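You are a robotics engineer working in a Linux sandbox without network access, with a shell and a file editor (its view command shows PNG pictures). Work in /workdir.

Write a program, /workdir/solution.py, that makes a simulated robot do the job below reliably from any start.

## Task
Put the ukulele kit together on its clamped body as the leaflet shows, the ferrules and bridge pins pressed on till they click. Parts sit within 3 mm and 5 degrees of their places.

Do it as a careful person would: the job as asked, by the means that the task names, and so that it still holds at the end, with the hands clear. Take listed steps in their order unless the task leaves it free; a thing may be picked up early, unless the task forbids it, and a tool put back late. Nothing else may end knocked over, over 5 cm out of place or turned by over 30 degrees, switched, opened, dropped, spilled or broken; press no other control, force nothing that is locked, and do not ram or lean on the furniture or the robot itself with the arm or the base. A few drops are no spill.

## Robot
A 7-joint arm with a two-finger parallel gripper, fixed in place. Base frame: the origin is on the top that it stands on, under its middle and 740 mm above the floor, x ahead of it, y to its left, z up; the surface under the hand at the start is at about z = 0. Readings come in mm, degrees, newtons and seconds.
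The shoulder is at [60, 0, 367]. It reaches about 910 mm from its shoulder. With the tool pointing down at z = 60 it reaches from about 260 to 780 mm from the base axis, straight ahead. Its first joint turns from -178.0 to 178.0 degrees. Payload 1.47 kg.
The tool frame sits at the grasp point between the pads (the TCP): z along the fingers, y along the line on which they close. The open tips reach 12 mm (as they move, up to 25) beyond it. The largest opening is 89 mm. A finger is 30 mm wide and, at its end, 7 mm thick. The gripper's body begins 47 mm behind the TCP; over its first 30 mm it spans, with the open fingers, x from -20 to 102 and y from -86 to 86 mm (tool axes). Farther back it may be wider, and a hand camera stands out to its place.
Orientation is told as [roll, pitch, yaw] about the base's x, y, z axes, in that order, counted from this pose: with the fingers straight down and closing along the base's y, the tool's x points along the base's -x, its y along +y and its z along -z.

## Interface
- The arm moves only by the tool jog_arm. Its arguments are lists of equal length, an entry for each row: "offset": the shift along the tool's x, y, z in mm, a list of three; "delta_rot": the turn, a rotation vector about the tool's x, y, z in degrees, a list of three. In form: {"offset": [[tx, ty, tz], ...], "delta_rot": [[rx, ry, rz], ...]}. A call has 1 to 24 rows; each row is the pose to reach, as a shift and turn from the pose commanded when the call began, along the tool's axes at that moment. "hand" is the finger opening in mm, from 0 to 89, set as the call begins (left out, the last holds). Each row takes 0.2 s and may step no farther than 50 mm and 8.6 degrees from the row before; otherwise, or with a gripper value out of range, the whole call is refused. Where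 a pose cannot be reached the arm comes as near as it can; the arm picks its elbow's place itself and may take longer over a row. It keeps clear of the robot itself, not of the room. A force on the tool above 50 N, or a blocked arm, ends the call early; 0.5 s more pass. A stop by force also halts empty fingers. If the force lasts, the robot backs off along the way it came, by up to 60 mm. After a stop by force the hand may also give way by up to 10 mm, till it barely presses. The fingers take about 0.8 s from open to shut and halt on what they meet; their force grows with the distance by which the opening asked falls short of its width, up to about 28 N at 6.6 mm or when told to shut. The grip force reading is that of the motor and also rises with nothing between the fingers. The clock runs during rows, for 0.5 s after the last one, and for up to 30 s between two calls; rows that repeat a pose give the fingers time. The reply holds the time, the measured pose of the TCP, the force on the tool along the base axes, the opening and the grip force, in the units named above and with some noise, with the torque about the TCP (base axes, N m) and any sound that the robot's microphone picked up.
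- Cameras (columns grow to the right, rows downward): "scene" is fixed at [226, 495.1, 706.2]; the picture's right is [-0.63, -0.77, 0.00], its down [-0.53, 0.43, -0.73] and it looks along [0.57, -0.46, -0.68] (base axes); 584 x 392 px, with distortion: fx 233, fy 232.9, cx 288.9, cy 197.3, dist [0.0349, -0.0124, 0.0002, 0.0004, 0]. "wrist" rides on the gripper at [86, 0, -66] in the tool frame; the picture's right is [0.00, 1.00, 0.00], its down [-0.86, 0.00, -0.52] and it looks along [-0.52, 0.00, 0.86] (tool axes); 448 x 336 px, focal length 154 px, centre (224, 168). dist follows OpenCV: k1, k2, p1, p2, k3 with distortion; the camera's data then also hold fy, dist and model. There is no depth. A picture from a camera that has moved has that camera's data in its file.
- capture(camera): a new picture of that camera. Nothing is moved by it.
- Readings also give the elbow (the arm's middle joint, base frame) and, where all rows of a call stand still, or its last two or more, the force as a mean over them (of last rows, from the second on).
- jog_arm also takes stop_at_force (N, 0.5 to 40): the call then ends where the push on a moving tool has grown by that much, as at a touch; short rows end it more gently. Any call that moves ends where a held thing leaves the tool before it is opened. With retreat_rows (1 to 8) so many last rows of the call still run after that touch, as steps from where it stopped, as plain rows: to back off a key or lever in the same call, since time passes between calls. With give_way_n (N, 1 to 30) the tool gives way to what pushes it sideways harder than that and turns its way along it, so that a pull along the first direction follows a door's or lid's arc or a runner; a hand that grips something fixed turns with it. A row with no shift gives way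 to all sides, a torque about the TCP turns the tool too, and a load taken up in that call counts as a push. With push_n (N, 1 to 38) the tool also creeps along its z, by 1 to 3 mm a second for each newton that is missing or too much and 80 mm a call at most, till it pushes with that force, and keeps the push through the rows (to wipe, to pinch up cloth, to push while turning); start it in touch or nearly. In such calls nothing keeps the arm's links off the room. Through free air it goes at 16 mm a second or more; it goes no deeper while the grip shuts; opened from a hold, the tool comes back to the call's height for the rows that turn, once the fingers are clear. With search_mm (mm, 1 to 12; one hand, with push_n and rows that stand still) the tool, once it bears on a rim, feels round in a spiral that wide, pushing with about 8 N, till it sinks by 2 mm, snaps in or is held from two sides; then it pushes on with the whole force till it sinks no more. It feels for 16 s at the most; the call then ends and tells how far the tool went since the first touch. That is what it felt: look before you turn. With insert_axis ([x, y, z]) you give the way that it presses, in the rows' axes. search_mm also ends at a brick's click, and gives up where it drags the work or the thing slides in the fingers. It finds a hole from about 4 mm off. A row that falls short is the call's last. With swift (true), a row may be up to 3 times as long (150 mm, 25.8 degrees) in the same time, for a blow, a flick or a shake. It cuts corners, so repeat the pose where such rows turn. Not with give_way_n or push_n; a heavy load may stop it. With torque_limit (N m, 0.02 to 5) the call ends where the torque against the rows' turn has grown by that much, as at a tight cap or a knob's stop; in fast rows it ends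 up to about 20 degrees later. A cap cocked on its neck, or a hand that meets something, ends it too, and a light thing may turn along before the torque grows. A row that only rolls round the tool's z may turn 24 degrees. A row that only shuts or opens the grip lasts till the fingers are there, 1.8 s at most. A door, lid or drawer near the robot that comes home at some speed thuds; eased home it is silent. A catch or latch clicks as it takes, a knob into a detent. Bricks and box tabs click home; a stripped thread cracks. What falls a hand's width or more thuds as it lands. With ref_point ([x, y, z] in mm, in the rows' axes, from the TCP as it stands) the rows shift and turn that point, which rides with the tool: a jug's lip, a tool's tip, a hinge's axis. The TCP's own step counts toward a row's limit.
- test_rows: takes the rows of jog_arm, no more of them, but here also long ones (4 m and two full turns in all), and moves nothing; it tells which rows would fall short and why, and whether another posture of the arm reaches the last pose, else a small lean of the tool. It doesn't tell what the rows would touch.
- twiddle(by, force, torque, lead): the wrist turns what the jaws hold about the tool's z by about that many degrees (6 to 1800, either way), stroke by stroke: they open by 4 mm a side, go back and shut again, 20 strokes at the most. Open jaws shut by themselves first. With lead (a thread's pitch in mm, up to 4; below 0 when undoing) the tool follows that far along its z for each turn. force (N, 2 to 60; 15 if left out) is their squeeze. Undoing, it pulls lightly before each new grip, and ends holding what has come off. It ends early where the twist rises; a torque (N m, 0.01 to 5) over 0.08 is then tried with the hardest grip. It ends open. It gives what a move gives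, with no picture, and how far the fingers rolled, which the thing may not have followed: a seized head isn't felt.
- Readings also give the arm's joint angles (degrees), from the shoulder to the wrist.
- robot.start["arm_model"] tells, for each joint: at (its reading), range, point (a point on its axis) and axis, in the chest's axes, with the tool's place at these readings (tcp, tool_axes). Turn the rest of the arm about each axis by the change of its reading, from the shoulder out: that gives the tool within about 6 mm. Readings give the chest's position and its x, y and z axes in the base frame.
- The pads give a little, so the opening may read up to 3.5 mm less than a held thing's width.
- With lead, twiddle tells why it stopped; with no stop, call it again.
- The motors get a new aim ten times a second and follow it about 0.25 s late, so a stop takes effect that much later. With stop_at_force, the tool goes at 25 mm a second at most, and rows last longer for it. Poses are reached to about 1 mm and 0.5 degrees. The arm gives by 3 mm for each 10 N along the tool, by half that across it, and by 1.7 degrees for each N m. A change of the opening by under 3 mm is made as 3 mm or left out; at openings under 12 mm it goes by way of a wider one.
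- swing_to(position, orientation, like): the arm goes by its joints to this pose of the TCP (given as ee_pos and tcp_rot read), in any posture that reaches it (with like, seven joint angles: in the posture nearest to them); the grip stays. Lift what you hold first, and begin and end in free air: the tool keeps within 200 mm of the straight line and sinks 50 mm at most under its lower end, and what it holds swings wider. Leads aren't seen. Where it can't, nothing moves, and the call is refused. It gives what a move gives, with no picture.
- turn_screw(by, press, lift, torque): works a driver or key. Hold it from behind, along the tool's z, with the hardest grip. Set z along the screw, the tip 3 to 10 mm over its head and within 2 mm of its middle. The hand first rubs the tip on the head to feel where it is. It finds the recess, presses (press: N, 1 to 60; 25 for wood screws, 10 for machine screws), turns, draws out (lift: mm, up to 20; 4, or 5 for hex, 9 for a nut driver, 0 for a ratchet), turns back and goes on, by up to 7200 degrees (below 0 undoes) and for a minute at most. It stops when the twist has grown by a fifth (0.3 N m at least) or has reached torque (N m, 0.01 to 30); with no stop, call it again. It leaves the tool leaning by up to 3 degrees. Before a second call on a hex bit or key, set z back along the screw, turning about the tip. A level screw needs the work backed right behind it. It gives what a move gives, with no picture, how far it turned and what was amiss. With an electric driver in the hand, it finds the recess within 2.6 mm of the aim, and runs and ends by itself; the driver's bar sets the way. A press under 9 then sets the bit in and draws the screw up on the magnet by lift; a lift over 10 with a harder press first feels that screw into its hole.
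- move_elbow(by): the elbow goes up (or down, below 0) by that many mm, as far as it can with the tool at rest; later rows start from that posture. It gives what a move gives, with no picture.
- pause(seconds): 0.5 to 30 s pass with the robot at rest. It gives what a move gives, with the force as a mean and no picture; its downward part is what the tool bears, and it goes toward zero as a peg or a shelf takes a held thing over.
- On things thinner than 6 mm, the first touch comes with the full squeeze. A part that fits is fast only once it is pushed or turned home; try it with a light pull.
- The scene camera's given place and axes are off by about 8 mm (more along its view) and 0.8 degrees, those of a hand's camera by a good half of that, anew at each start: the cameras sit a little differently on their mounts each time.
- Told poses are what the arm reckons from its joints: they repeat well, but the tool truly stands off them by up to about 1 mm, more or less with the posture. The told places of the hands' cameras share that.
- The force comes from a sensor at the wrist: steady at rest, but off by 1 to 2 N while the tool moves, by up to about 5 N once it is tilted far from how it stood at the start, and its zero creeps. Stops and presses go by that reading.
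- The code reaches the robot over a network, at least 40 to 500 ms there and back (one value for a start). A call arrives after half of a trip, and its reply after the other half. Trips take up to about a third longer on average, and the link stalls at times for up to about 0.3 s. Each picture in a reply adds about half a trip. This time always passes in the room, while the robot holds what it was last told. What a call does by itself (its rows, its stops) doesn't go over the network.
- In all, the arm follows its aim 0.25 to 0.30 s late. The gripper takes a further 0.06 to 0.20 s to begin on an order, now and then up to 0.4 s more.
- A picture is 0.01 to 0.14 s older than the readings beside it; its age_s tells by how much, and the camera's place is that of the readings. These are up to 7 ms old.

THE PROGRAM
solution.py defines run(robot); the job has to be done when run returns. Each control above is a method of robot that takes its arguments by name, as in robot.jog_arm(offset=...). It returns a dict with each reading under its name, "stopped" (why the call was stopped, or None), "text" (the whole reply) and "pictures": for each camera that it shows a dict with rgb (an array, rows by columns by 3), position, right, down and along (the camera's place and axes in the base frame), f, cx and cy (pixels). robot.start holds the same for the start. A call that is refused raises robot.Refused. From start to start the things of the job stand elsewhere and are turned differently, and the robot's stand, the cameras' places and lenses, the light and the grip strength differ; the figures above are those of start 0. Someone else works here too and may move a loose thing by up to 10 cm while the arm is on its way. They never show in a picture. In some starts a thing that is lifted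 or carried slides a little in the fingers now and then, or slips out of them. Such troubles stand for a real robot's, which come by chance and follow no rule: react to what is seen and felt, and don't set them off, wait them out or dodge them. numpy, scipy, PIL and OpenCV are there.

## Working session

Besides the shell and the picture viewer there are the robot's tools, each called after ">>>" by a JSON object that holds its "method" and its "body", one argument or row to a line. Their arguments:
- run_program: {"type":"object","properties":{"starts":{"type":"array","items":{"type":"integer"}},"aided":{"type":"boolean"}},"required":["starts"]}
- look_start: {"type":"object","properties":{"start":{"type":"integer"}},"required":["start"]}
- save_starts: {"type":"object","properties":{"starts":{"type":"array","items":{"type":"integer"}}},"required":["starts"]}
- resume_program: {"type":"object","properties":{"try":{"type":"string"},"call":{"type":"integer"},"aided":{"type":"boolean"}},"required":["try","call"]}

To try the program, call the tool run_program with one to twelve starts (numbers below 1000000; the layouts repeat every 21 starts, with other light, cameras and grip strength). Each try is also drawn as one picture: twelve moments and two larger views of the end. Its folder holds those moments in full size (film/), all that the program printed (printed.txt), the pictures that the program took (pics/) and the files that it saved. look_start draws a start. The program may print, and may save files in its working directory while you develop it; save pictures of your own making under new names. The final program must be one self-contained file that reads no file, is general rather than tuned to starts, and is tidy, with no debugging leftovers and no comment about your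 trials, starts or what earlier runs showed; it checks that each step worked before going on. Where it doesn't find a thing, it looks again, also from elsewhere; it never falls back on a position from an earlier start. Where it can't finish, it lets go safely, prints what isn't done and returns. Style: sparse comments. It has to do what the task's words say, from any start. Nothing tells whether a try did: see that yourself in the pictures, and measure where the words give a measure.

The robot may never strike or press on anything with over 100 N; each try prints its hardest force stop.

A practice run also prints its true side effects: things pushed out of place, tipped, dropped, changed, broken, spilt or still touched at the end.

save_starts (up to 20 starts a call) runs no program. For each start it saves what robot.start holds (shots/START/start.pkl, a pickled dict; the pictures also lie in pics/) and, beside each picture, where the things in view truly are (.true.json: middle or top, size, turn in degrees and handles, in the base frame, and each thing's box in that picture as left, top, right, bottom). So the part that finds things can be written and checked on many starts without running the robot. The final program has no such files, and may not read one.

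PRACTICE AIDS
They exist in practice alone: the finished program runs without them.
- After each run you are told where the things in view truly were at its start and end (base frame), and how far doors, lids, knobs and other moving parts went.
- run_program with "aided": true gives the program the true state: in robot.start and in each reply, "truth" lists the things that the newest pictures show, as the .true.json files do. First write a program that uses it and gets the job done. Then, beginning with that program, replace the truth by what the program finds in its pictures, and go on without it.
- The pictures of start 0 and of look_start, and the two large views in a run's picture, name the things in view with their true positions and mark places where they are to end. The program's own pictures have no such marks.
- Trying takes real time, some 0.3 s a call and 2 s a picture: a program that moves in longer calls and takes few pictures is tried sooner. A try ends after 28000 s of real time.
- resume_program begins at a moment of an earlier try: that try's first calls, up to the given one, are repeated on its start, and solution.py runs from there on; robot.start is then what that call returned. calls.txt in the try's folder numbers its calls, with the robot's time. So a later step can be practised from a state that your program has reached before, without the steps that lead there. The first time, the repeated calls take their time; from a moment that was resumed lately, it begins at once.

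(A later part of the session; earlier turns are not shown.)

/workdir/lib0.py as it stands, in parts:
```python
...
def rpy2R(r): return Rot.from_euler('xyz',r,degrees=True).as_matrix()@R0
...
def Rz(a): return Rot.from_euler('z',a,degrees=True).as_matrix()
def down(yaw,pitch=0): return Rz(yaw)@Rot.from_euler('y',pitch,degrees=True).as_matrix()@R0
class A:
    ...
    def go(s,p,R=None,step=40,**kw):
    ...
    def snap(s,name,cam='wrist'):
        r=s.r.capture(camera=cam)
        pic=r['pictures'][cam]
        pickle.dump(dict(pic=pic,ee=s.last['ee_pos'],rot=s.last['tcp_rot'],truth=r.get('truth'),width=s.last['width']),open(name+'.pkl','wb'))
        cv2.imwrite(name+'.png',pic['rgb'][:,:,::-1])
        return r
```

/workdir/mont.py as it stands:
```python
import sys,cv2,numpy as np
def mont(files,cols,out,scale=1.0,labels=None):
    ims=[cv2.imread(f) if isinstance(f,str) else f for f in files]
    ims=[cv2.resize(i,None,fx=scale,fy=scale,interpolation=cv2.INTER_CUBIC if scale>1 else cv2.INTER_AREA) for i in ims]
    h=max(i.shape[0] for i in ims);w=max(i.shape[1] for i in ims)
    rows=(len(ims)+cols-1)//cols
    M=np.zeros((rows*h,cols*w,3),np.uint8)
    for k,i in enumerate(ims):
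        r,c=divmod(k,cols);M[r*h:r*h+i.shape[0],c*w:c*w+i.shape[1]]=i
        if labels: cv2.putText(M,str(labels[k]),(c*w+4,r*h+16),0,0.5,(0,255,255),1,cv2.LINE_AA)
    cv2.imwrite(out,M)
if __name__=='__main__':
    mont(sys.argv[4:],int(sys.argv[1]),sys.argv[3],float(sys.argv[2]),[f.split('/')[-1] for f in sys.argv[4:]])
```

```bash
cd /workdir; ls runs/003_start3 runs/003_start3/pics | head -70 | tr '\n' ' '; cat runs/003_start3/calls.txt | cut -c1-200 | head; python3 -c "
from mont import *
import glob
fs=sorted(glob.glob('runs/003_start3/l_*.png'))
ims=[cv2.rotate(cv2.imread(f),cv2.ROTATE_180) for f in fs]
mont(ims,4,'v/a.png',1)
"
```

```text
runs/003_start3: calls.txt film film.png l0.pkl l0.png l_00.pkl l_00.png l_01.pkl l_01.png l_02.pkl l_02.png l_03.pkl l_03.png l_10.pkl l_10.png l_11.pkl l_11.png l_12.pkl l_12.png l_13.pkl l_13.png l_20.pkl l_20.png l_21.pkl l_21.png l_22.pkl l_22.png l_23.pkl l_23.png pics printed.txt solution.py  runs/003_start3/pics: 000_scene.json 000_scene.png 000_wrist.json 000_wrist.png 002_wrist.json 002_wrist.png 004_wrist.json 004_wrist.png 007_wrist.json 007_wrist.png 009_wrist.json 009_wrist.png 011_wrist.json 011_wrist.png 014_wrist.json 014_wrist.png 016_wrist.json 016_wrist.png 018_wrist.json 018_wrist.png 020_wrist.json 020_wrist.png 023_wrist.json 023_wrist.png 025_wrist.json 025_wrist.png 027_wrist.json 027_wrist.png 030_wrist.json 030_wrist.png 1 1.7 s jog_arm
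2 1.9 s capture
3 4.1 s jog_arm
4 4.2 s capture
5 5.7 s jog_arm
6 5.8 s capture
7 7.3 s jog_arm
8 7.4 s capture
9 8.9 s jog_arm
10 9.1 s capture
```

View /workdir/v/a.png

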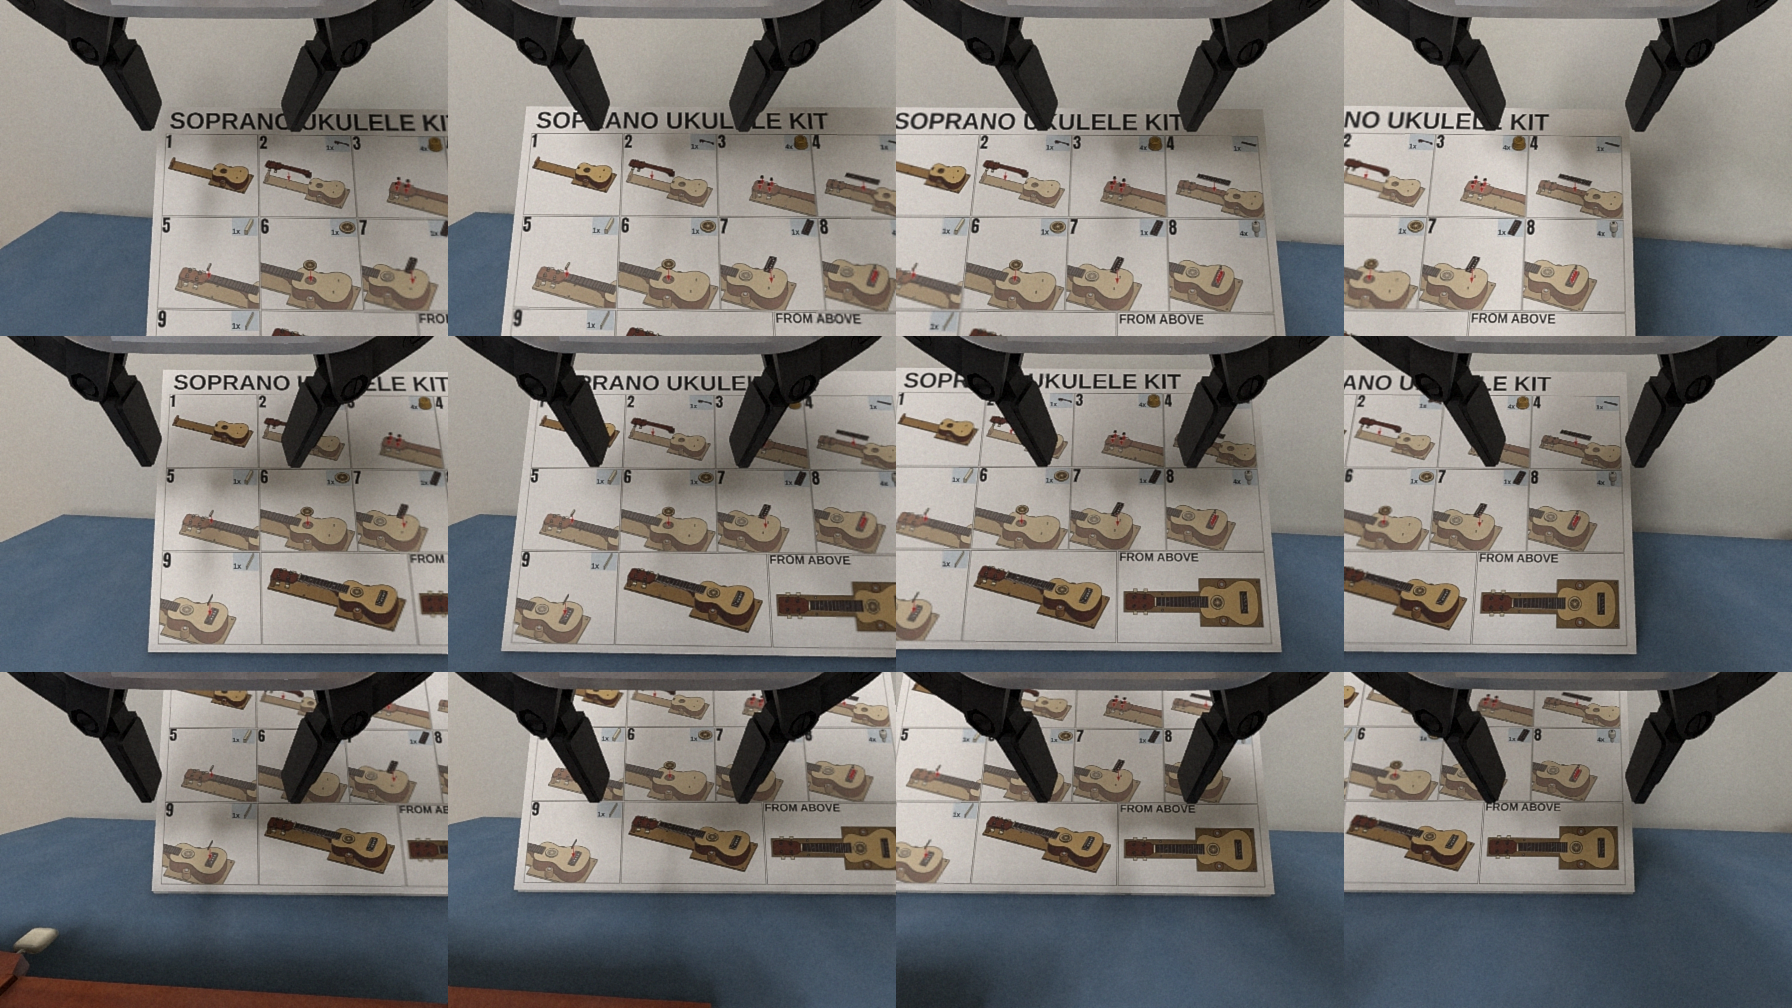

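```bash
cd /workdir; cat lib0.py > solution.py; cat >> solution.py <<'E'
CAM=np.array([86,0,-66.])
def run(robot):
    a=A(robot)
    c=np.array([585,216,133.]); yaw=-85
    u=Rz(yaw)@np.array([1,0,0.]); h=Rz(yaw)@np.array([0,1,0.])
    t=np.radians(60)
    up=h*np.cos(t)+np.array([0,0,1])*np.sin(t); n=-h*np.sin(t)+np.array([0,0,1])*np.cos(t)
    c0=c-h*20
    R=down(yaw+90,-50)
    r=a.go(c0+n*200,R,hand=0)
    for j,v in enumerate((130,45,-40)):
        for i,w in enumerate((-150,-50,50,150)):
            r=a.go(c0+n*40+u*w+up*(v+10),R); print(r['ee_pos'],r['stopped'],r['contact_force'])
            a.snap(f'l_{j}{i}')
    a.go([400,200,250],down(0),hand=89)
    def look(name,xy,z,yaw,pitch=0):
        R=down(yaw,pitch)
        p=np.array([*xy,z])-R@CAM
        a.go([a.p[0],a.p[1],max(a.p[2],p[2])])
        a.go([p[0],p[1],a.p[2]],R)
        r=a.go(p,R); print(name,r['ee_pos'],r['tcp_rot'],r['stopped'])
        a.snap(name)
    look('over1',[280,0],420,0,31)
    look('over2',[250,350],420,0,31)
    look('neck1',[340,260],150,0)
    look('neck2',[340,370],150,0)
    look('neck3',[340,480],150,0)
    look('fb1',[170,200],120,0)
    look('fb2',[170,300],120,0)
    look('ros',[130,438],100,0)
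    look('br',[40,444],100,0)
    look('jig1',[260,350],160,0)
    look('jig2',[260,100],180,0)
    look('jig3',[260,-50],180,0)
    look('hold1',[310,-215],120,-25)
    look('hold2',[410,-260],120,-25)
E
```

```text
(no output)
```

>>> {"method": "run_program", "body": {
  "starts": [3],
  "aided": true
}}

```text
start 3: the program ran to its end; ended at 86 s after 82 calls; force stops 0; side effects: none; picture: runs/004_start3/film.png
truly, at the start (base frame, mm): ukulele neck middle [365.0, 373.0, 31.0], turned -89.0 degrees; fretboard middle [189.0, 250.0, 15.0], turned -94.0 degrees; bridge middle [51.0, 444.0, 5.0], turned -18.0 degrees; carved rosette middle [143.0, 438.0, 6.0], turned -57.0 degrees; bone nut middle [425.0, -268.0, 18.0], turned -25.0 degrees; bone saddle middle [459.0, -284.0, 19.0], turned -25.0 degrees; brass ferrule middle [364.0, -218.0, 18.0], turned -115.0 degrees; brass ferrule middle [347.0, -254.0, 18.0], turned -115.0 degrees; brass ferrule middle [397.0, -233.0, 18.0], turned -115.0 degrees; brass ferrule middle [380.0, -269.0, 18.0], turned -115.0 degrees; leaflet middle [585.0, 216.0, 133.0], turned -85.0 degrees; neck rest middle [365.0, 370.0, 14.0], turned -89.0 degrees
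truly, at the end (base frame, mm): ukulele neck middle [365.0, 373.0, 31.0], turned -89.0 degrees; fretboard middle [189.0, 250.0, 15.0], turned -94.0 degrees; bridge middle [51.0, 444.0, 5.0], turned -18.0 degrees; carved rosette middle [143.0, 438.0, 6.0], turned -57.0 degrees; bone nut middle [425.0, -268.0, 18.0], turned -25.0 degrees; bone saddle middle [459.0, -284.0, 19.0], turned -25.0 degrees; brass ferrule middle [364.0, -218.0, 18.0], turned -115.0 degrees; brass ferrule middle [347.0, -254.0, 18.0], turned -115.0 degrees; brass ferrule middle [397.0, -233.0, 18.0], turned -115.0 degrees; brass ferrule middle [380.0, -269.0, 18.0], turned -115.0 degrees; parts holder middle [372.0, -244.0, 8.0], turned -115.0 degrees; mug middle [620.0, -390.0, 48.0], turned 0.0 degrees
[587.6, 366.9, 273.8] None [0.2, 0.3, 0.4]
[595.7, 266.4, 274.8] None [-0.2, -0.1, 0.1]
[605.3, 167.9, 274.1] None [0.3, 0.1, 0.3]
[613.8, 68.2, 275.3] None [0.0, 0.5, 0.6]
[545.3, 362.9, 199.3] None [-0.7, 0.2, 0.0]
[553.0, 262.9, 200.8] None [-0.3, 0.3, 0.2]
[562.3, 164.9, 200.5] None [0.2, -0.1, 0.0]
[571.1, 63.6, 201.1] None [-0.1, 0.6, 0.4]
[502.6, 359.2, 125.2] None [-0.3, 0.2, 0.4]
[511.9, 259.9, 126.7] None [0.1, 0.3, -0.1]
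[520.3, 159.9, 127.3] None [-0.2, 0.1, 0.0]
[528.4, 60.4, 127.4] None [-0.2, -0.1, 0.1]
over1 [319.8, 0.1, 319.1] [-0.3, 31.3, -0.3] None
over2 [289.8, 351.3, 319.5] [0.3, 31.2, -0.1] None
neck1 [425.4, 259.9, 83.9] [0.0, 0.3, -0.2] None
neck2 [424.9, 369.6, 84.6] [0.0, 0.2, -0.2] None
neck3 [425.1, 480.4, 84.3] [0.5, 0.2, 0.3] None
fb1 [256.1, 200.3, 54.7] [-0.2, 0.0, -0.1] None
fb2 [256.2, 299.2, 53.3] [0.2, -0.1, -0.2] None
ros [216.7, 438.1, 34.3] [0.3, 0.0, 0.2] None
br [125.8, 444.2, 34.4] [-0.2, 0.1, 0.1] None
jig1 [346.2, 349.8, 94.0] [0.1, 0.0, 0.1] None
jig2 [346.5, 100.5, 114.1] [-0.1, -0.1, -0.2] None
jig3 [346.1, -50.0, 114.2] [-0.1, 0.4, -0.2] None
hold1 [388.7, -251.1, 54.4] [0.1, 0.0, -24.7] None
hold2 [487.1, -296.2, 54.6] [0.0, 0.0, -24.7] None
```

```bash
cd /workdir; python3 -c "
from mont import *
import glob
fs=sorted(glob.glob('runs/004_start3/l_*.png'))
ims=[cv2.rotate(cv2.imread(f),cv2.ROTATE_180)[140:,74:374] for f in fs]
mont(ims,4,'v/a.png',1.5)
n='over1 over2 neck1 neck2 neck3 fb1 fb2 ros br jig1 jig2 jig3 hold1 hold2'.split()
mont([cv2.imread(f'runs/004_start3/{k}.png')[:270] for k in n],4,'v/b.png',1,n)
"
```

```text
(no output)
```

View /workdir/v/a.png

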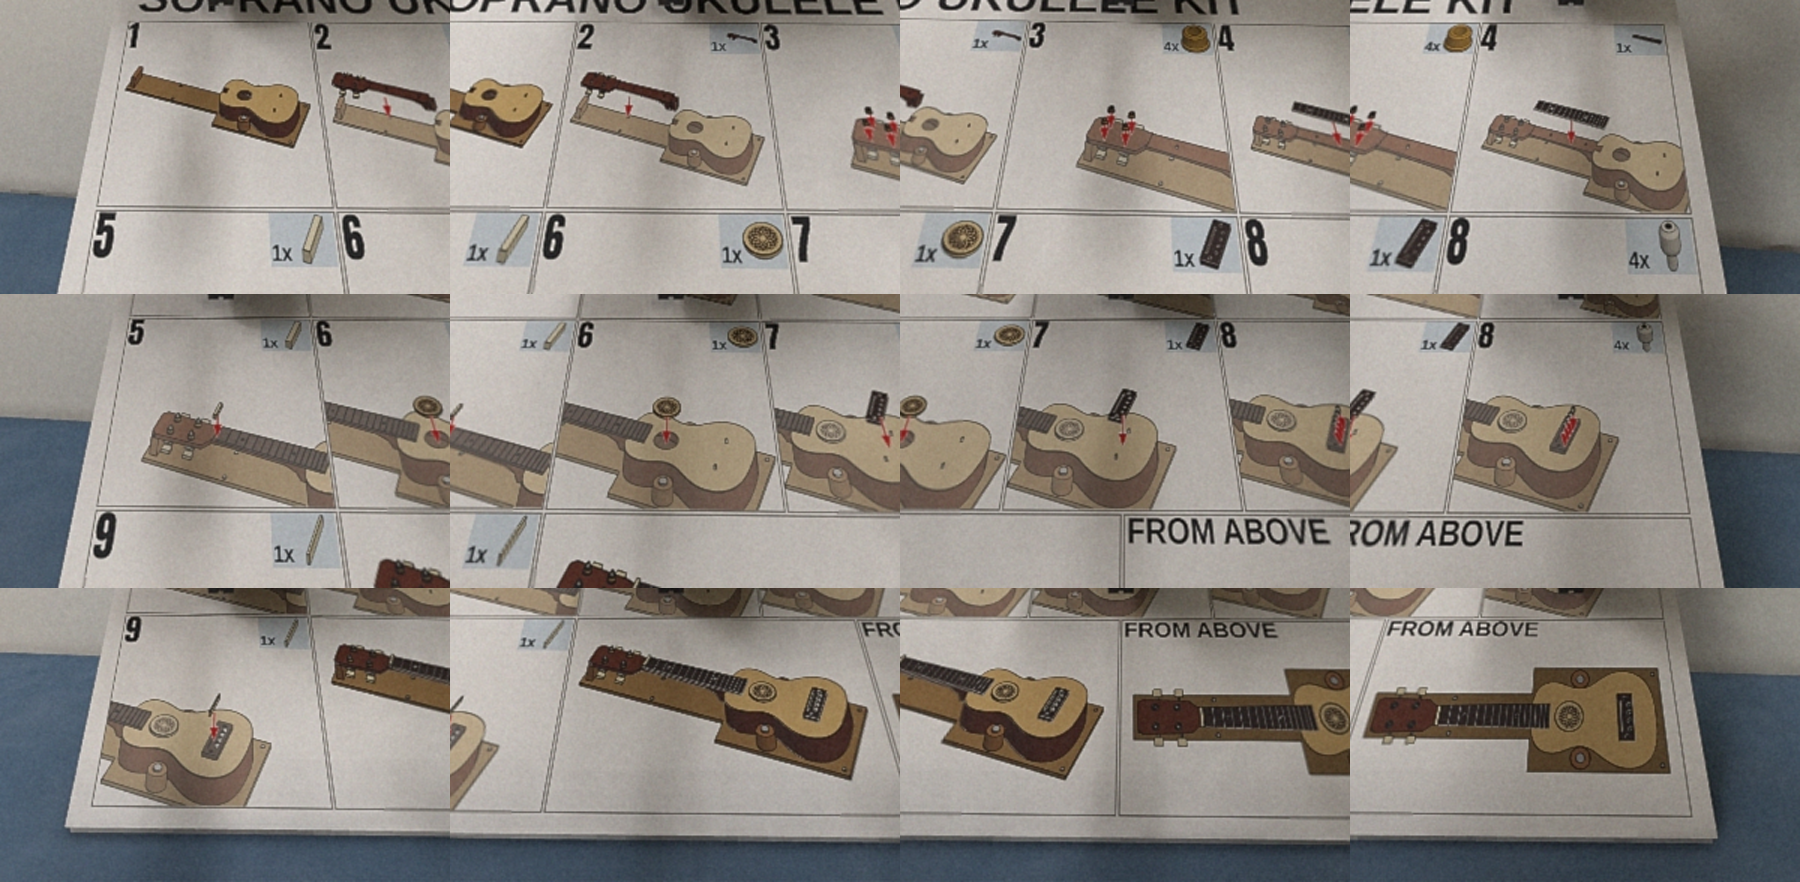

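View /workdir/v/b.png

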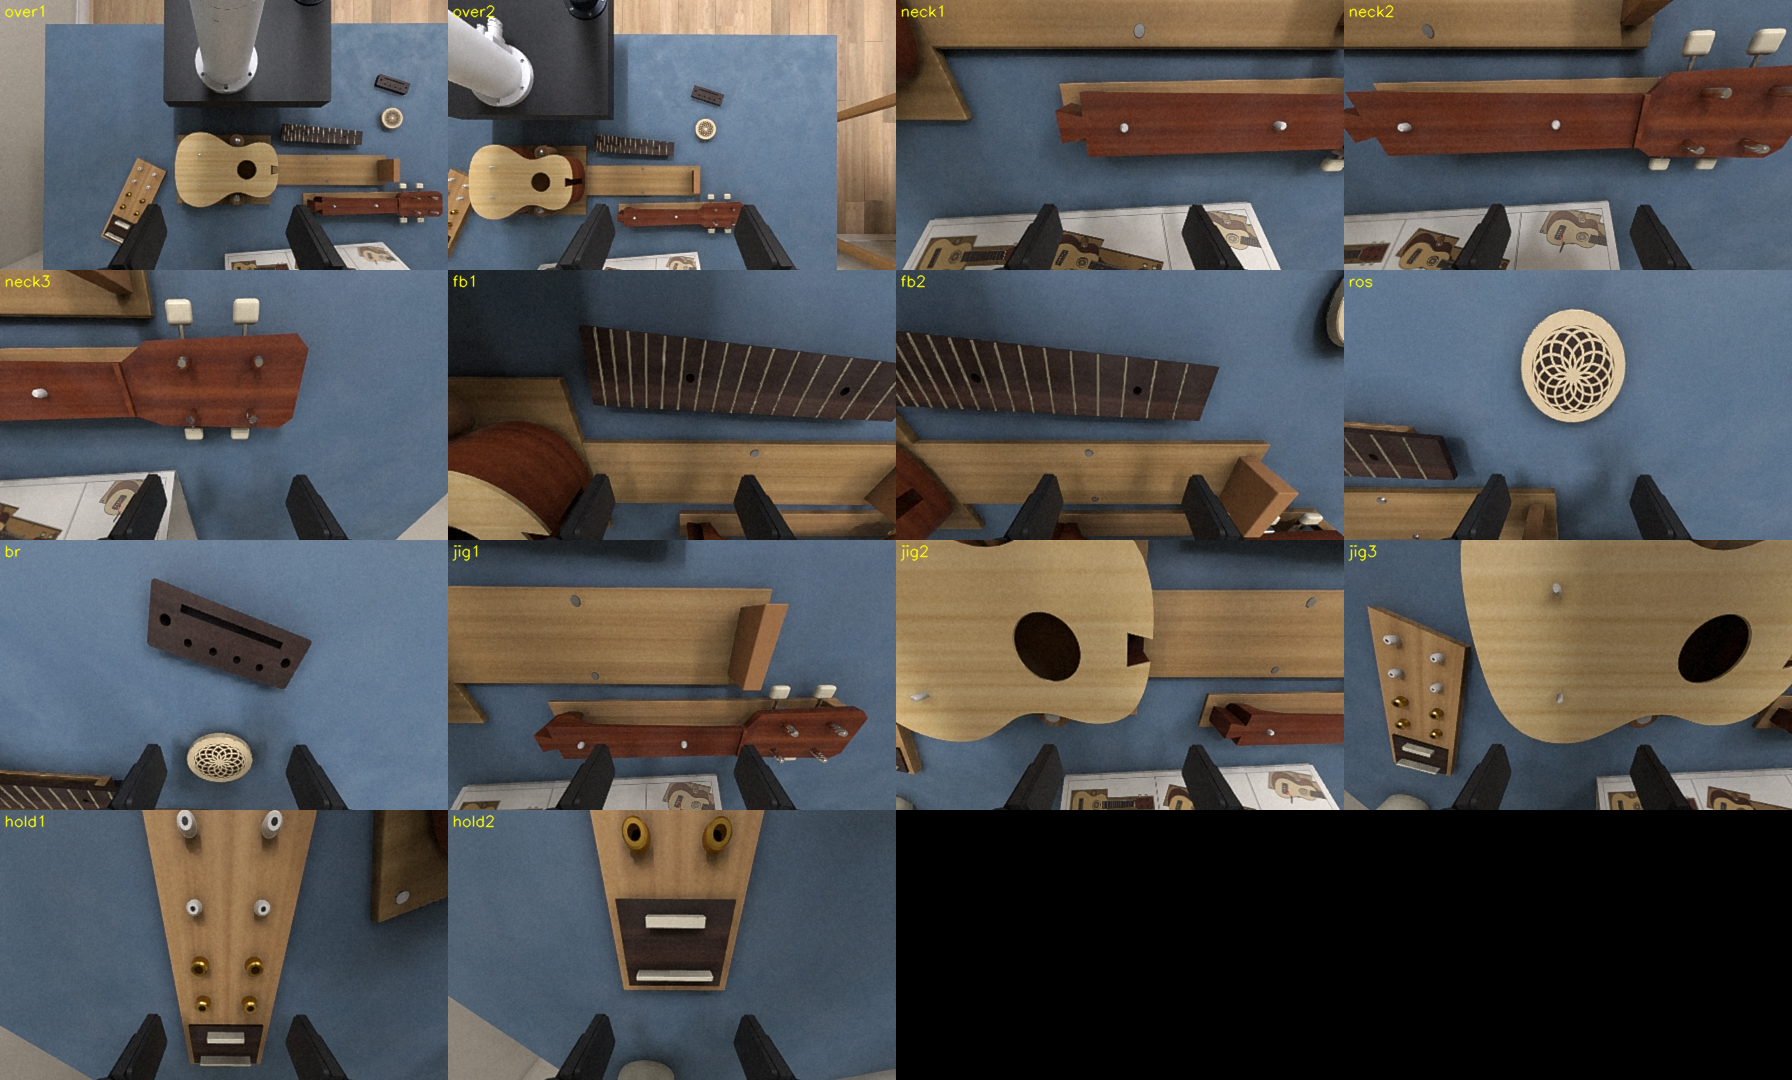

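```bash
cd /workdir
python3 - <<'E'
import pickle,numpy as np,sys
sys.path.insert(0,'/workdir')
from lib0 import *
for i in range(20):
    d=pickle.load(open(f'/workdir/shots/{i}/start.pkl','rb')); w=d['pictures']['wrist']; s=d['pictures']['scene']
    R=rpy2R(d['tcp_rot']);p=np.array(d['ee_pos'])
    print(i,np.round(R.T@(w['position']-p),1),np.round(R.T@w['along'],3),w['f'],w['cx'],w['cy'],'dist' in w,s['f'],s['rgb'].shape,d['joint angles'])
E
cat lib0.py > solution.py; cat >> solution.py <<'E'
CAM=np.array([86,0,-66.])
def run(robot):
    a=A(robot)
    def at(name,tgt,dist,yaw,pitch,safe=200,side=0):
        R=down(yaw,pitch)
        p=np.array(tgt,float)-R@(CAM+dist*np.array([-0.52,0,0.86])+side*np.array([0.86,0,0.52]))
        if safe:
            a.go([a.p[0],a.p[1],max(a.p[2],safe)])
            a.go([p[0],p[1],max(p[2],safe)],R)
        r=a.go(p,R); print(name,r['ee_pos'],r['tcp_rot'],r['stopped'],r['joint angles'])
        a.snap(name)
    body=[290,-25,65]
    k=0
    for yaw in (-60,0,60,120,170):
        at(f'body_{k}',body,170,yaw,0,safe=0 if k else 200,side=40); k+=1
    for yaw in (170,90,0):
        at(f'body_{k}',body,170,yaw,28,safe=0); k+=1
    for t,nm in (([295,80,65],'mort'),([290,-100,65],'dow')):
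        for j,(yaw,pitch) in enumerate(((0,30),(0,-10),(90,0),(-70,-10))):
            at(f'{nm}_{j}',t,125,yaw,pitch,safe=160,side=15)
    for t,nm in (([367,235,45],'heel'),([365,340,45],'mid'),([363,470,45],'head')):
        for j,(yaw,pitch) in enumerate(((0,30),(0,-20),(90,0),(-70,-10))):
            at(f'{nm}_{j}',t,135,yaw,pitch,safe=160,side=15)
    for t,nm in (([189,250,17],'fb'),([143,438,10],'ros'),([51,444,9],'br')):
        for j,(yaw,pitch) in enumerate(((0,30),(90,0),(90,-20),(170,0))):
            if nm=='fb' and j in(1,2): t=[189,290,17]
            at(f'{nm}_{j}',t,140 if nm=='fb' else 125,yaw,pitch,safe=160,side=15)
    for t,nm in (([320,-220,20],'pin'),([372,-244,20],'fer'),([440,-275,20],'nut')):
        for j,(yaw,pitch) in enumerate(((-25,30),(-25,-20),(-70,0),(65,0))):
            at(f'{nm}_{j}',t,130,yaw,pitch,safe=170,side=15)
    a.go([a.p[0],a.p[1],250])
E
```

```text
0 [ 86.4  -0.1 -66.2] [-0.518 -0.002  0.855] 153.8 224.0 168.0 False 233.0 (392, 584, 3) [-74.3, -16.7, 5.4, 136.9, 2.0, 59.6, 110.0]
1 [ 86.8   0.5 -66.2] [-0.516 -0.001  0.856] 153.8 224.0 168.0 False 264.9 (392, 584, 3) [90.8, -29.3, -70.0, 133.2, -31.5, 61.6, -140.3]
2 [ 86.3   0.  -66. ] [-0.518  0.     0.855] 153.8 224.0 168.0 False 218.9 (392, 584, 3) [40.0, -1.6, 5.8, 121.9, 0.2, 59.7, -134.3]
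3 [ 86.5   0.2 -66.5] [-0.516  0.     0.857] 153.8 224.0 168.0 False 241.5 (392, 584, 3) [10.2, 6.1, 22.3, 119.4, -2.8, 55.0, -145.9]
4 [ 86.7   0.1 -66.3] [-0.517 -0.001  0.856] 153.8 224.0 168.0 False 244.4 (392, 584, 3) [83.5, -33.4, -71.9, 133.5, -35.9, 63.2, -147.0]
5 [ 86.4   0.1 -66.5] [-0.517 -0.     0.856] 153.8 224.0 168.0 False 242.8 (392, 584, 3) [87.6, -40.3, -64.1, 121.3, -36.1, 81.1, -143.4]
6 [ 86.5  -0.  -66.3] [-0.516  0.001  0.857] 153.8 224.0 168.0 False 290.3 (392, 584, 3) [90.8, -32.0, -68.7, 131.8, -33.0, 65.0, -139.1]
7 [ 86.2  -0.2 -66.6] [-0.515 -0.     0.857] 153.8 224.0 168.0 False 291.2 (392, 584, 3) [19.3, 5.9, 17.0, 118.3, -2.0, 56.1, -142.6]
8 [ 86.7  -0.1 -66.3] [-0.516  0.001  0.856] 153.8 224.0 168.0 False 303.1 (392, 584, 3) [72.8, 4.0, 6.3, 104.7, -0.4, 71.3, -100.8]
9 [ 86.4   0.1 -66. ] [-0.516  0.001  0.857] 153.8 224.0 168.0 False 264.0 (392, 584, 3) [89.8, -35.7, -67.9, 130.2, -35.4, 69.1, -139.5]
10 [ 85.8  -0.3 -66.3] [-0.519 -0.002  0.855] 153.8 224.0 168.0 False 271.0 (392, 584, 3) [68.5, -35.9, -36.0, 134.0, -20.7, 77.2, -137.3]
11 [ 86.3   0.1 -66. ] [-0.517 -0.001  0.856] 153.8 224.0 168.0 False 232.6 (392, 584, 3) [-96.4, -52.3, 66.2, 124.7, 46.6, 85.1, 132.5]
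12 [ 86.6  -0.1 -66.4] [-0.517  0.001  0.856] 153.8 224.0 168.0 False 212.4 (392, 584, 3) [-64.9, -2.6, 1.1, 129.4, 0.1, 53.2, 116.2]
13 [ 86.4  -0.1 -66.3] [-0.515  0.     0.857] 153.8 224.0 168.0 False 202.0 (392, 584, 3) [-47.2, -2.4, 1.7, 125.9, 0.1, 56.6, 134.6]
14 [ 86.5   0.1 -66.3] [-0.518  0.001  0.856] 153.8 224.0 168.0 False 264.6 (392, 584, 3) [-84.6, -7.9, 2.7, 123.7, 0.4, 64.2, 97.9]
15 [ 86.4   0.  -66.3] [-0.518 -0.     0.856] 153.8 224.0 168.0 False 280.7 (392, 584, 3) [-52.0, -20.4, 10.0, 144.2, 4.2, 56.0, 135.1]
16 [ 86.1   0.1 -66.1] [-0.518 -0.001  0.856] 153.8 224.0 168.0 False 211.1 (392, 584, 3) [-65.0, -19.4, 4.0, 137.6, 1.5, 61.7, 118.1]
17 [ 86.8  -0.  -66.6] [-0.517  0.003  0.856] 153.8 224.0 168.0 False 283.0 (392, 584, 3) [86.3, -32.6, -71.0, 133.1, -34.7, 63.3, -144.2]
18 [ 86.1   0.1 -66.1] [-0.518  0.     0.856] 153.8 224.0 168.0 False 243.4 (392, 584, 3) [-50.2, -7.8, 5.1, 121.5, 0.8, 66.3, 134.5]
19 [ 86.5   0.3 -66.1] [-0.516  0.001  0.857] 153.8 224.0 168.0 False 202.0 (392, 584, 3) [1.0, 4.6, -22.2, 119.8, 2.2, 56.0, 157.7]
```

```bash
cd /workdir; sed -i 's/        R=down(yaw,pitch)\n//' solution.py; python3 - <<'E'
s=open('/workdir/solution.py').read()
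s=s.replace("        R=down(yaw,pitch)\n        p=np.array(tgt,float)","        R=down(yaw,pitch); dist+=15*(pitch>20)\n        p=np.array(tgt,float)")
open('/workdir/solution.py','w').write(s)
E
grep -n "dist+=" solution.py
```

```text
35:        R=down(yaw,pitch); dist+=15*(pitch>20)
```

>>> {"method": "run_program", "body": {
  "starts": [3]
}}

```text
start 3: the program ran to its end; ended at 228 s after 195 calls; force stops 0; side effects: none; picture: runs/005_start3/film.png
truly, at the start (base frame, mm): ukulele neck middle [365.0, 373.0, 31.0], turned -89.0 degrees; fretboard middle [189.0, 250.0, 15.0], turned -94.0 degrees; bridge middle [51.0, 444.0, 5.0], turned -18.0 degrees; carved rosette middle [143.0, 438.0, 6.0], turned -57.0 degrees; bone nut middle [425.0, -268.0, 18.0], turned -25.0 degrees; bone saddle middle [459.0, -284.0, 19.0], turned -25.0 degrees; brass ferrule middle [364.0, -218.0, 18.0], turned -115.0 degrees; brass ferrule middle [347.0, -254.0, 18.0], turned -115.0 degrees; brass ferrule middle [397.0, -233.0, 18.0], turned -115.0 degrees; brass ferrule middle [380.0, -269.0, 18.0], turned -115.0 degrees; leaflet middle [585.0, 216.0, 133.0], turned -85.0 degrees; neck rest middle [365.0, 370.0, 14.0], turned -89.0 degrees
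truly, at the end (base frame, mm): ukulele neck middle [365.0, 373.0, 31.0], turned -89.0 degrees; fretboard middle [189.0, 250.0, 15.0], turned -94.0 degrees; bridge middle [51.0, 444.0, 5.0], turned -18.0 degrees; carved rosette middle [143.0, 438.0, 6.0], turned -57.0 degrees; bone nut middle [425.0, -268.0, 18.0], turned -25.0 degrees; bone saddle middle [459.0, -284.0, 19.0], turned -25.0 degrees; bridge pin middle [295.0, -186.0, 14.0], turned -115.0 degrees; brass ferrule middle [364.0, -218.0, 18.0], turned -115.0 degrees; bridge pin middle [278.0, -223.0, 14.0], turned -115.0 degrees; brass ferrule middle [347.0, -254.0, 18.0], turned -115.0 degrees; bridge pin middle [328.0, -201.0, 14.0], turned -115.0 degrees; brass ferrule middle [397.0, -233.0, 18.0], turned -115.0 degrees; bridge pin middle [311.0, -238.0, 14.0], turned -115.0 degrees; brass ferrule middle [380.0, -269.0, 18.0], turned -115.0 degrees; parts holder middle [372.0, -244.0, 8.0], turned -115.0 degrees; mug middle [620.0, -390.0, 48.0], turned 0.0 degrees
153.2] [-1.4, 0.4, -21.8] None [175.3, -81.2, -91.9, 99.9, -80.6, 87.7, -63.4]
fb_0 [242.3, 250.0, 72.0] [-0.4, 30.2, 0.0] None [135.2, -97.3, -101.4, 135.4, -73.0, 87.2, -89.9]
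fb_1 [188.8, 316.7, 79.5] [0.2, 0.1, 89.9] None [154.4, -94.5, -97.0, 147.1, -98.1, 89.9, -148.1]
fb_2 [189.0, 292.8, 84.2] [0.1, -19.7, 89.9] None [128.8, -90.5, -109.0, 162.7, -116.3, 66.7, -155.5]
fb_3 [183.6, 294.2, 157.4] [-2.1, -14.8, 110.3] None [132.5, -79.9, -87.3, 161.3, -87.4, 66.7, -175.6]
ros_0 [196.7, 438.9, 51.2] [-0.2, 30.0, -0.2] None [175.6, -88.9, -106.2, 111.7, -64.1, 67.8, -82.2]
ros_1 [190.7, 440.6, 159.0] [2.9, 27.0, 11.4] None [175.2, -87.0, -91.0, 113.1, -61.1, 82.2, -84.8]
ros_2 [189.8, 441.7, 155.8] [5.7, 22.8, 18.2] None [175.2, -83.7, -92.3, 115.4, -62.3, 79.1, -89.9]
ros_3 [190.7, 441.3, 158.6] [6.2, 22.6, 20.0] None [175.3, -83.5, -91.9, 115.2, -62.1, 79.7, -91.7]
br_0 [173.6, 440.6, 146.8] [5.0, 24.5, 15.1] None [175.2, -92.4, -89.6, 116.4, -68.2, 83.6, -83.5]
br_1 [173.5, 440.9, 159.1] [5.3, 24.1, 15.9] None [175.3, -83.9, -92.0, 117.0, -61.7, 78.1, -86.3]
br_2 [170.8, 441.5, 158.2] [6.5, 22.5, 18.5] None [175.3, -83.7, -92.0, 118.0, -63.1, 77.5, -87.6]
br_3 [170.5, 440.6, 159.1] [6.9, 22.2, 19.9] None [175.2, -82.7, -92.3, 118.2, -62.3, 76.9, -89.2]
pin_0 [369.3, -241.9, 65.8] [-0.4, 29.8, -25.1] None [81.4, -88.7, -98.9, 109.2, -74.5, 105.6, -143.3]
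pin_1 [330.1, -225.1, 79.9] [-0.3, -20.0, -24.9] None [30.0, -95.3, -107.6, 158.4, -120.3, 72.4, -143.6]
pin_2 [330.5, -250.1, 73.0] [0.0, 0.3, -69.9] None [48.8, -92.6, -97.8, 141.7, -97.4, 87.3, -99.3]
pin_3 [333.7, -211.1, 171.0] [0.0, 0.4, 13.6] None [56.7, -115.6, -74.5, 145.6, -92.9, 119.9, -175.5]
fer_0 [420.3, -266.5, 64.7] [0.1, 30.4, -24.8] None [91.1, -97.8, -91.5, 93.9, -81.6, 115.0, -146.4]
fer_1 [382.0, -249.1, 80.0] [0.2, -19.8, -24.9] None [44.0, -95.1, -103.7, 147.8, -116.7, 71.5, -140.0]
fer_2 [383.0, -273.5, 73.2] [-0.1, 0.0, -69.8] None [60.2, -91.7, -96.8, 130.9, -95.7, 86.1, -98.9]
fer_3 [384.4, -237.3, 169.7] [0.1, 0.2, 12.2] None [64.5, -106.5, -76.2, 134.9, -92.4, 111.5, -175.3]
nut_0 [490.0, -297.0, 65.9] [0.2, 29.8, -24.7] None [106.8, -96.2, -90.2, 70.9, -83.4, 115.1, -154.8]
nut_1 [449.9, -279.3, 80.6] [0.0, -19.8, -25.0] None [58.9, -96.8, -100.0, 134.2, -114.7, 72.4, -138.8]
nut_2 [450.5, -304.3, 74.0] [-0.1, 0.2, -70.0] None [73.3, -94.0, -94.5, 115.5, -95.3, 87.7, -101.0]
nut_3 [452.1, -271.4, 170.4] [0.0, 0.1, 9.3] None [74.5, -92.2, -81.5, 119.5, -87.7, 98.5, -175.3]
```

```bash
cd /workdir; python3 -c "
from mont import *
L=[10,11,12,13,14,16,17,18,19]
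mont([f'shots/{i}/pics/000_scene.png' for i in L],3,'v/b.png',1,L)
"; head -32 runs/005_start3/printed.txt | cut -c1-130
```

```text
body_0 [306.0, -53.1, 166.8] [-0.1, 0.0, -60.0] None [-13.9, -25.8, 2.2, 171.6, 1.6, 34.3, -133.3]
body_1 [322.6, -24.5, 165.4] [-0.4, 0.0, 0.2] None [11.0, -23.5, -19.7, 169.3, -14.7, 33.7, -175.1]
body_2 [308.0, 1.0, 166.1] [0.1, 0.0, 52.3] None [74.5, -115.9, -78.6, 164.1, -86.5, 117.9, -175.4]
body_3 [308.1, 1.3, 167.4] [0.1, 0.2, 52.7] None [75.0, -115.6, -78.2, 164.0, -86.1, 117.9, -175.5]
body_4 [308.0, 1.4, 167.4] [0.1, 0.1, 52.7] None [75.0, -115.6, -78.2, 164.0, -86.1, 117.9, -175.5]
body_5 [307.3, 2.8, 167.4] [-0.2, 0.6, 53.2] None [75.6, -115.2, -78.0, 164.1, -86.1, 118.0, -175.3]
body_6 [306.0, 4.3, 167.2] [-0.8, 2.7, 55.9] None [79.2, -115.9, -77.3, 163.6, -86.3, 121.1, -175.3]
body_7 [324.8, -25.2, 151.5] [-0.3, 28.4, -0.1] None [91.5, -92.3, -85.5, 137.3, -65.6, 112.8, -125.6]
mort_0 [349.1, 80.0, 105.4] [0.5, 30.1, 0.5] None [111.0, -94.3, -93.5, 130.4, -68.5, 103.7, -115.6]
mort_1 [319.0, 79.6, 118.7] [0.1, -9.9, -0.1] None [83.2, -93.3, -93.2, 169.3, -103.2, 89.6, -107.6]
mort_2 [298.3, 110.1, 159.1] [-1.2, -0.6, 75.8] None [99.9, -115.2, -80.7, 163.2, -90.4, 116.3, -175.2]
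mort_3 [302.8, 56.0, 120.0] [0.1, -9.9, -69.8] None [90.4, -88.5, -88.0, 166.1, -93.2, 97.3, -33.9]
dow_0 [343.4, -99.9, 105.5] [-0.2, 30.3, -0.5] None [87.2, -96.4, -90.8, 129.5, -75.6, 117.1, -137.6]
dow_1 [314.2, -100.3, 120.0] [0.2, -10.0, 0.0] None [38.6, -95.2, -95.4, 168.4, -100.6, 85.0, -152.9]
dow_2 [308.4, -89.0, 159.4] [-1.3, -7.2, 25.3] None [43.9, -106.3, -83.7, 167.1, -89.6, 100.2, -175.2]
dow_3 [298.3, -122.7, 119.7] [0.1, -9.8, -69.9] None [44.8, -89.2, -90.3, 167.8, -99.7, 91.2, -77.4]
heel_0 [420.8, 234.9, 95.2] [0.3, 30.2, 0.2] None [144.1, -93.9, -93.7, 104.6, -66.4, 98.0, -109.8]
heel_1 [374.8, 235.4, 108.6] [-0.4, -19.9, 0.2] None [131.6, -80.8, -95.2, 149.3, -109.4, 84.0, -76.8]
heel_2 [364.8, 264.3, 111.5] [-0.3, 0.2, 88.9] None [138.2, -84.4, -93.0, 135.7, -88.5, 84.1, -175.3]
heel_3 [372.3, 217.8, 107.4] [-0.2, -9.9, -69.9] None [136.7, -82.2, -92.8, 137.3, -89.4, 91.9, -16.3]
mid_0 [418.3, 340.4, 95.6] [-0.2, 30.0, -0.1] None [162.3, -98.8, -88.8, 90.9, -69.9, 99.7, -104.1]
mid_1 [372.0, 339.4, 108.5] [-0.4, -19.8, 0.2] None [154.7, -84.0, -94.7, 134.0, -107.6, 89.3, -70.3]
mid_2 [364.8, 369.2, 103.0] [0.2, 0.3, 89.8] None [159.3, -89.0, -93.0, 119.5, -90.3, 87.1, -171.0]
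mid_3 [370.9, 323.4, 107.1] [-0.2, -9.8, -69.8] None [158.5, -79.2, -95.7, 121.9, -85.3, 89.2, -10.7]
head_0 [406.6, 436.6, 158.9] [-4.8, 21.4, -17.2] None [175.5, -86.6, -90.1, 85.2, -64.7, 92.1, -82.6]
head_1 [392.9, 449.8, 154.0] [-0.8, 3.7, -10.1] None [175.3, -85.9, -88.6, 97.8, -81.9, 90.8, -76.7]
head_2 [393.8, 449.6, 158.7] [-0.9, 3.7, -6.5] None [175.5, -85.4, -88.3, 97.4, -81.4, 91.3, -80.4]
head_3 [390.7, 447.1, 153.2] [-1.4, 0.4, -21.8] None [175.3, -81.2, -91.9, 99.9, -80.6, 87.7, -63.4]
fb_0 [242.3, 250.0, 72.0] [-0.4, 30.2, 0.0] None [135.2, -97.3, -101.4, 135.4, -73.0, 87.2, -89.9]
fb_1 [188.8, 316.7, 79.5] [0.2, 0.1, 89.9] None [154.4, -94.5, -97.0, 147.1, -98.1, 89.9, -148.1]
fb_2 [189.0, 292.8, 84.2] [0.1, -19.7, 89.9] None [128.8, -90.5, -109.0, 162.7, -116.3, 66.7, -155.5]
fb_3 [183.6, 294.2, 157.4] [-2.1, -14.8, 110.3] None [132.5, -79.9, -87.3, 161.3, -87.4, 66.7, -175.6]
```

View /workdir/v/b.png

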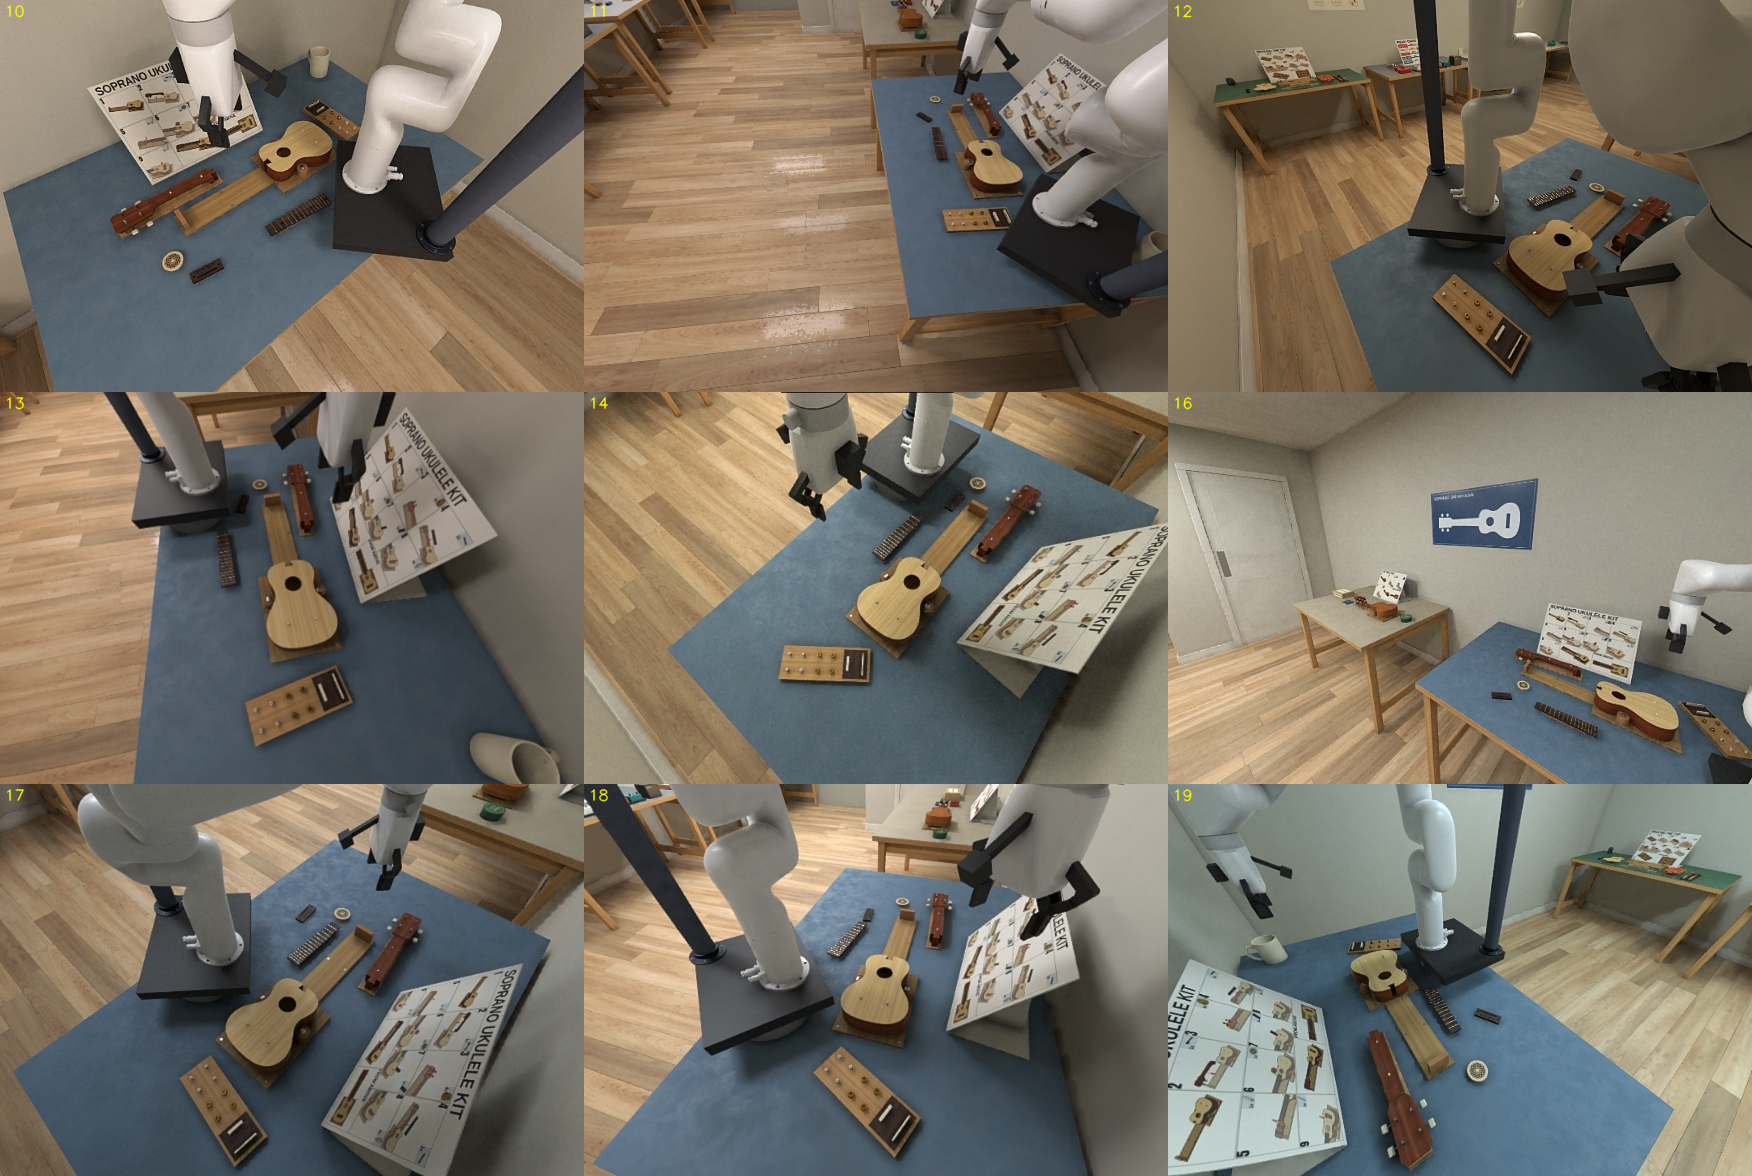

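```bash
cd /workdir
cat > kin.py <<'E'
import numpy as np,pickle
from lib0 import *
class Kin:
    def __init__(s,start):
        m=start['arm_model']; s.at=np.array(m['at']); s.P=np.array(m['point'])+start['chest position']; s.W=np.array(m['axis']); s.W/=np.linalg.norm(s.W,axis=1)[:,None]
        s.tcp=np.array(m['tcp'])+start['chest position']; s.T=np.array(m['tool_axes']).T; s.lim=np.array(m['range'])
    def fk(s,q):
        R=np.eye(3);t=np.zeros(3);P=[];W=[]
        for p,w,d in zip(s.P,s.W,np.radians(np.array(q)-s.at)):
            P.append(R@p+t);W.append(R@w)
            r=Rot.from_rotvec(w*d).as_matrix(); t=t+R@(p-r@p); R=R@r
        return R@s.tcp+t,R@s.T,np.array(P),np.array(W)
if __name__=='__main__':
    np.set_printoptions(suppress=True,precision=2)
    for i in (0,13):
        k=Kin(pickle.load(open(f'shots/{i}/start.pkl','rb')))
        for x in k.fk(np.zeros(7)): print(x)
    for q in ([11.0, -23.5, -19.7, 169.3, -14.7, 33.7, -175.1],[135.2, -97.3, -101.4, 135.4, -73.0, 87.2, -89.9]): print(k.fk(q)[0])
E
python3 kin.py
```

```text
[ -40.9     0.11 1249.26]
[[-1. -0.  0.]
 [ 0. -1. -0.]
 [ 0. -0.  1.]]
[[  60.      0.1   366.9 ]
 [  60.      0.1   366.9 ]
 [  60.01    0.15  659.99]
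 [ 112.5     0.12  659.95]
 [  35.08    0.13 1002.5 ]
 [  35.08    0.13 1002.5 ]
 [ -40.92    0.13 1099.46]]
[[ 0.  0.  1.]
 [-0.  1.  0.]
 [ 0.  0.  1.]
 [ 0.  1.  0.]
 [ 0. -0.  1.]
 [ 0.  1.  0.]
 [ 0. -0.  1.]]
[ -41.1    -0.07 1249.45]
[[-1.  0.  0.]
 [-0. -1.  0.]
 [ 0.  0.  1.]]
[[  59.9     0.    367.1 ]
 [  59.9     0.    367.1 ]
 [  59.9     0.01  660.17]
 [ 112.42    0.02  660.12]
 [  34.92   -0.   1002.69]
 [  34.92   -0.   1002.69]
 [ -41.08   -0.02 1099.65]]
[[ 0.  0.  1.]
 [-0.  1.  0.]
 [ 0. -0.  1.]
 [-0.  1. -0.]
 [ 0.  0.  1.]
 [-0.  1.  0.]
 [ 0.  0.  1.]]
[322.7  -24.54 165.82]
[242.66 250.52  72.03]
```

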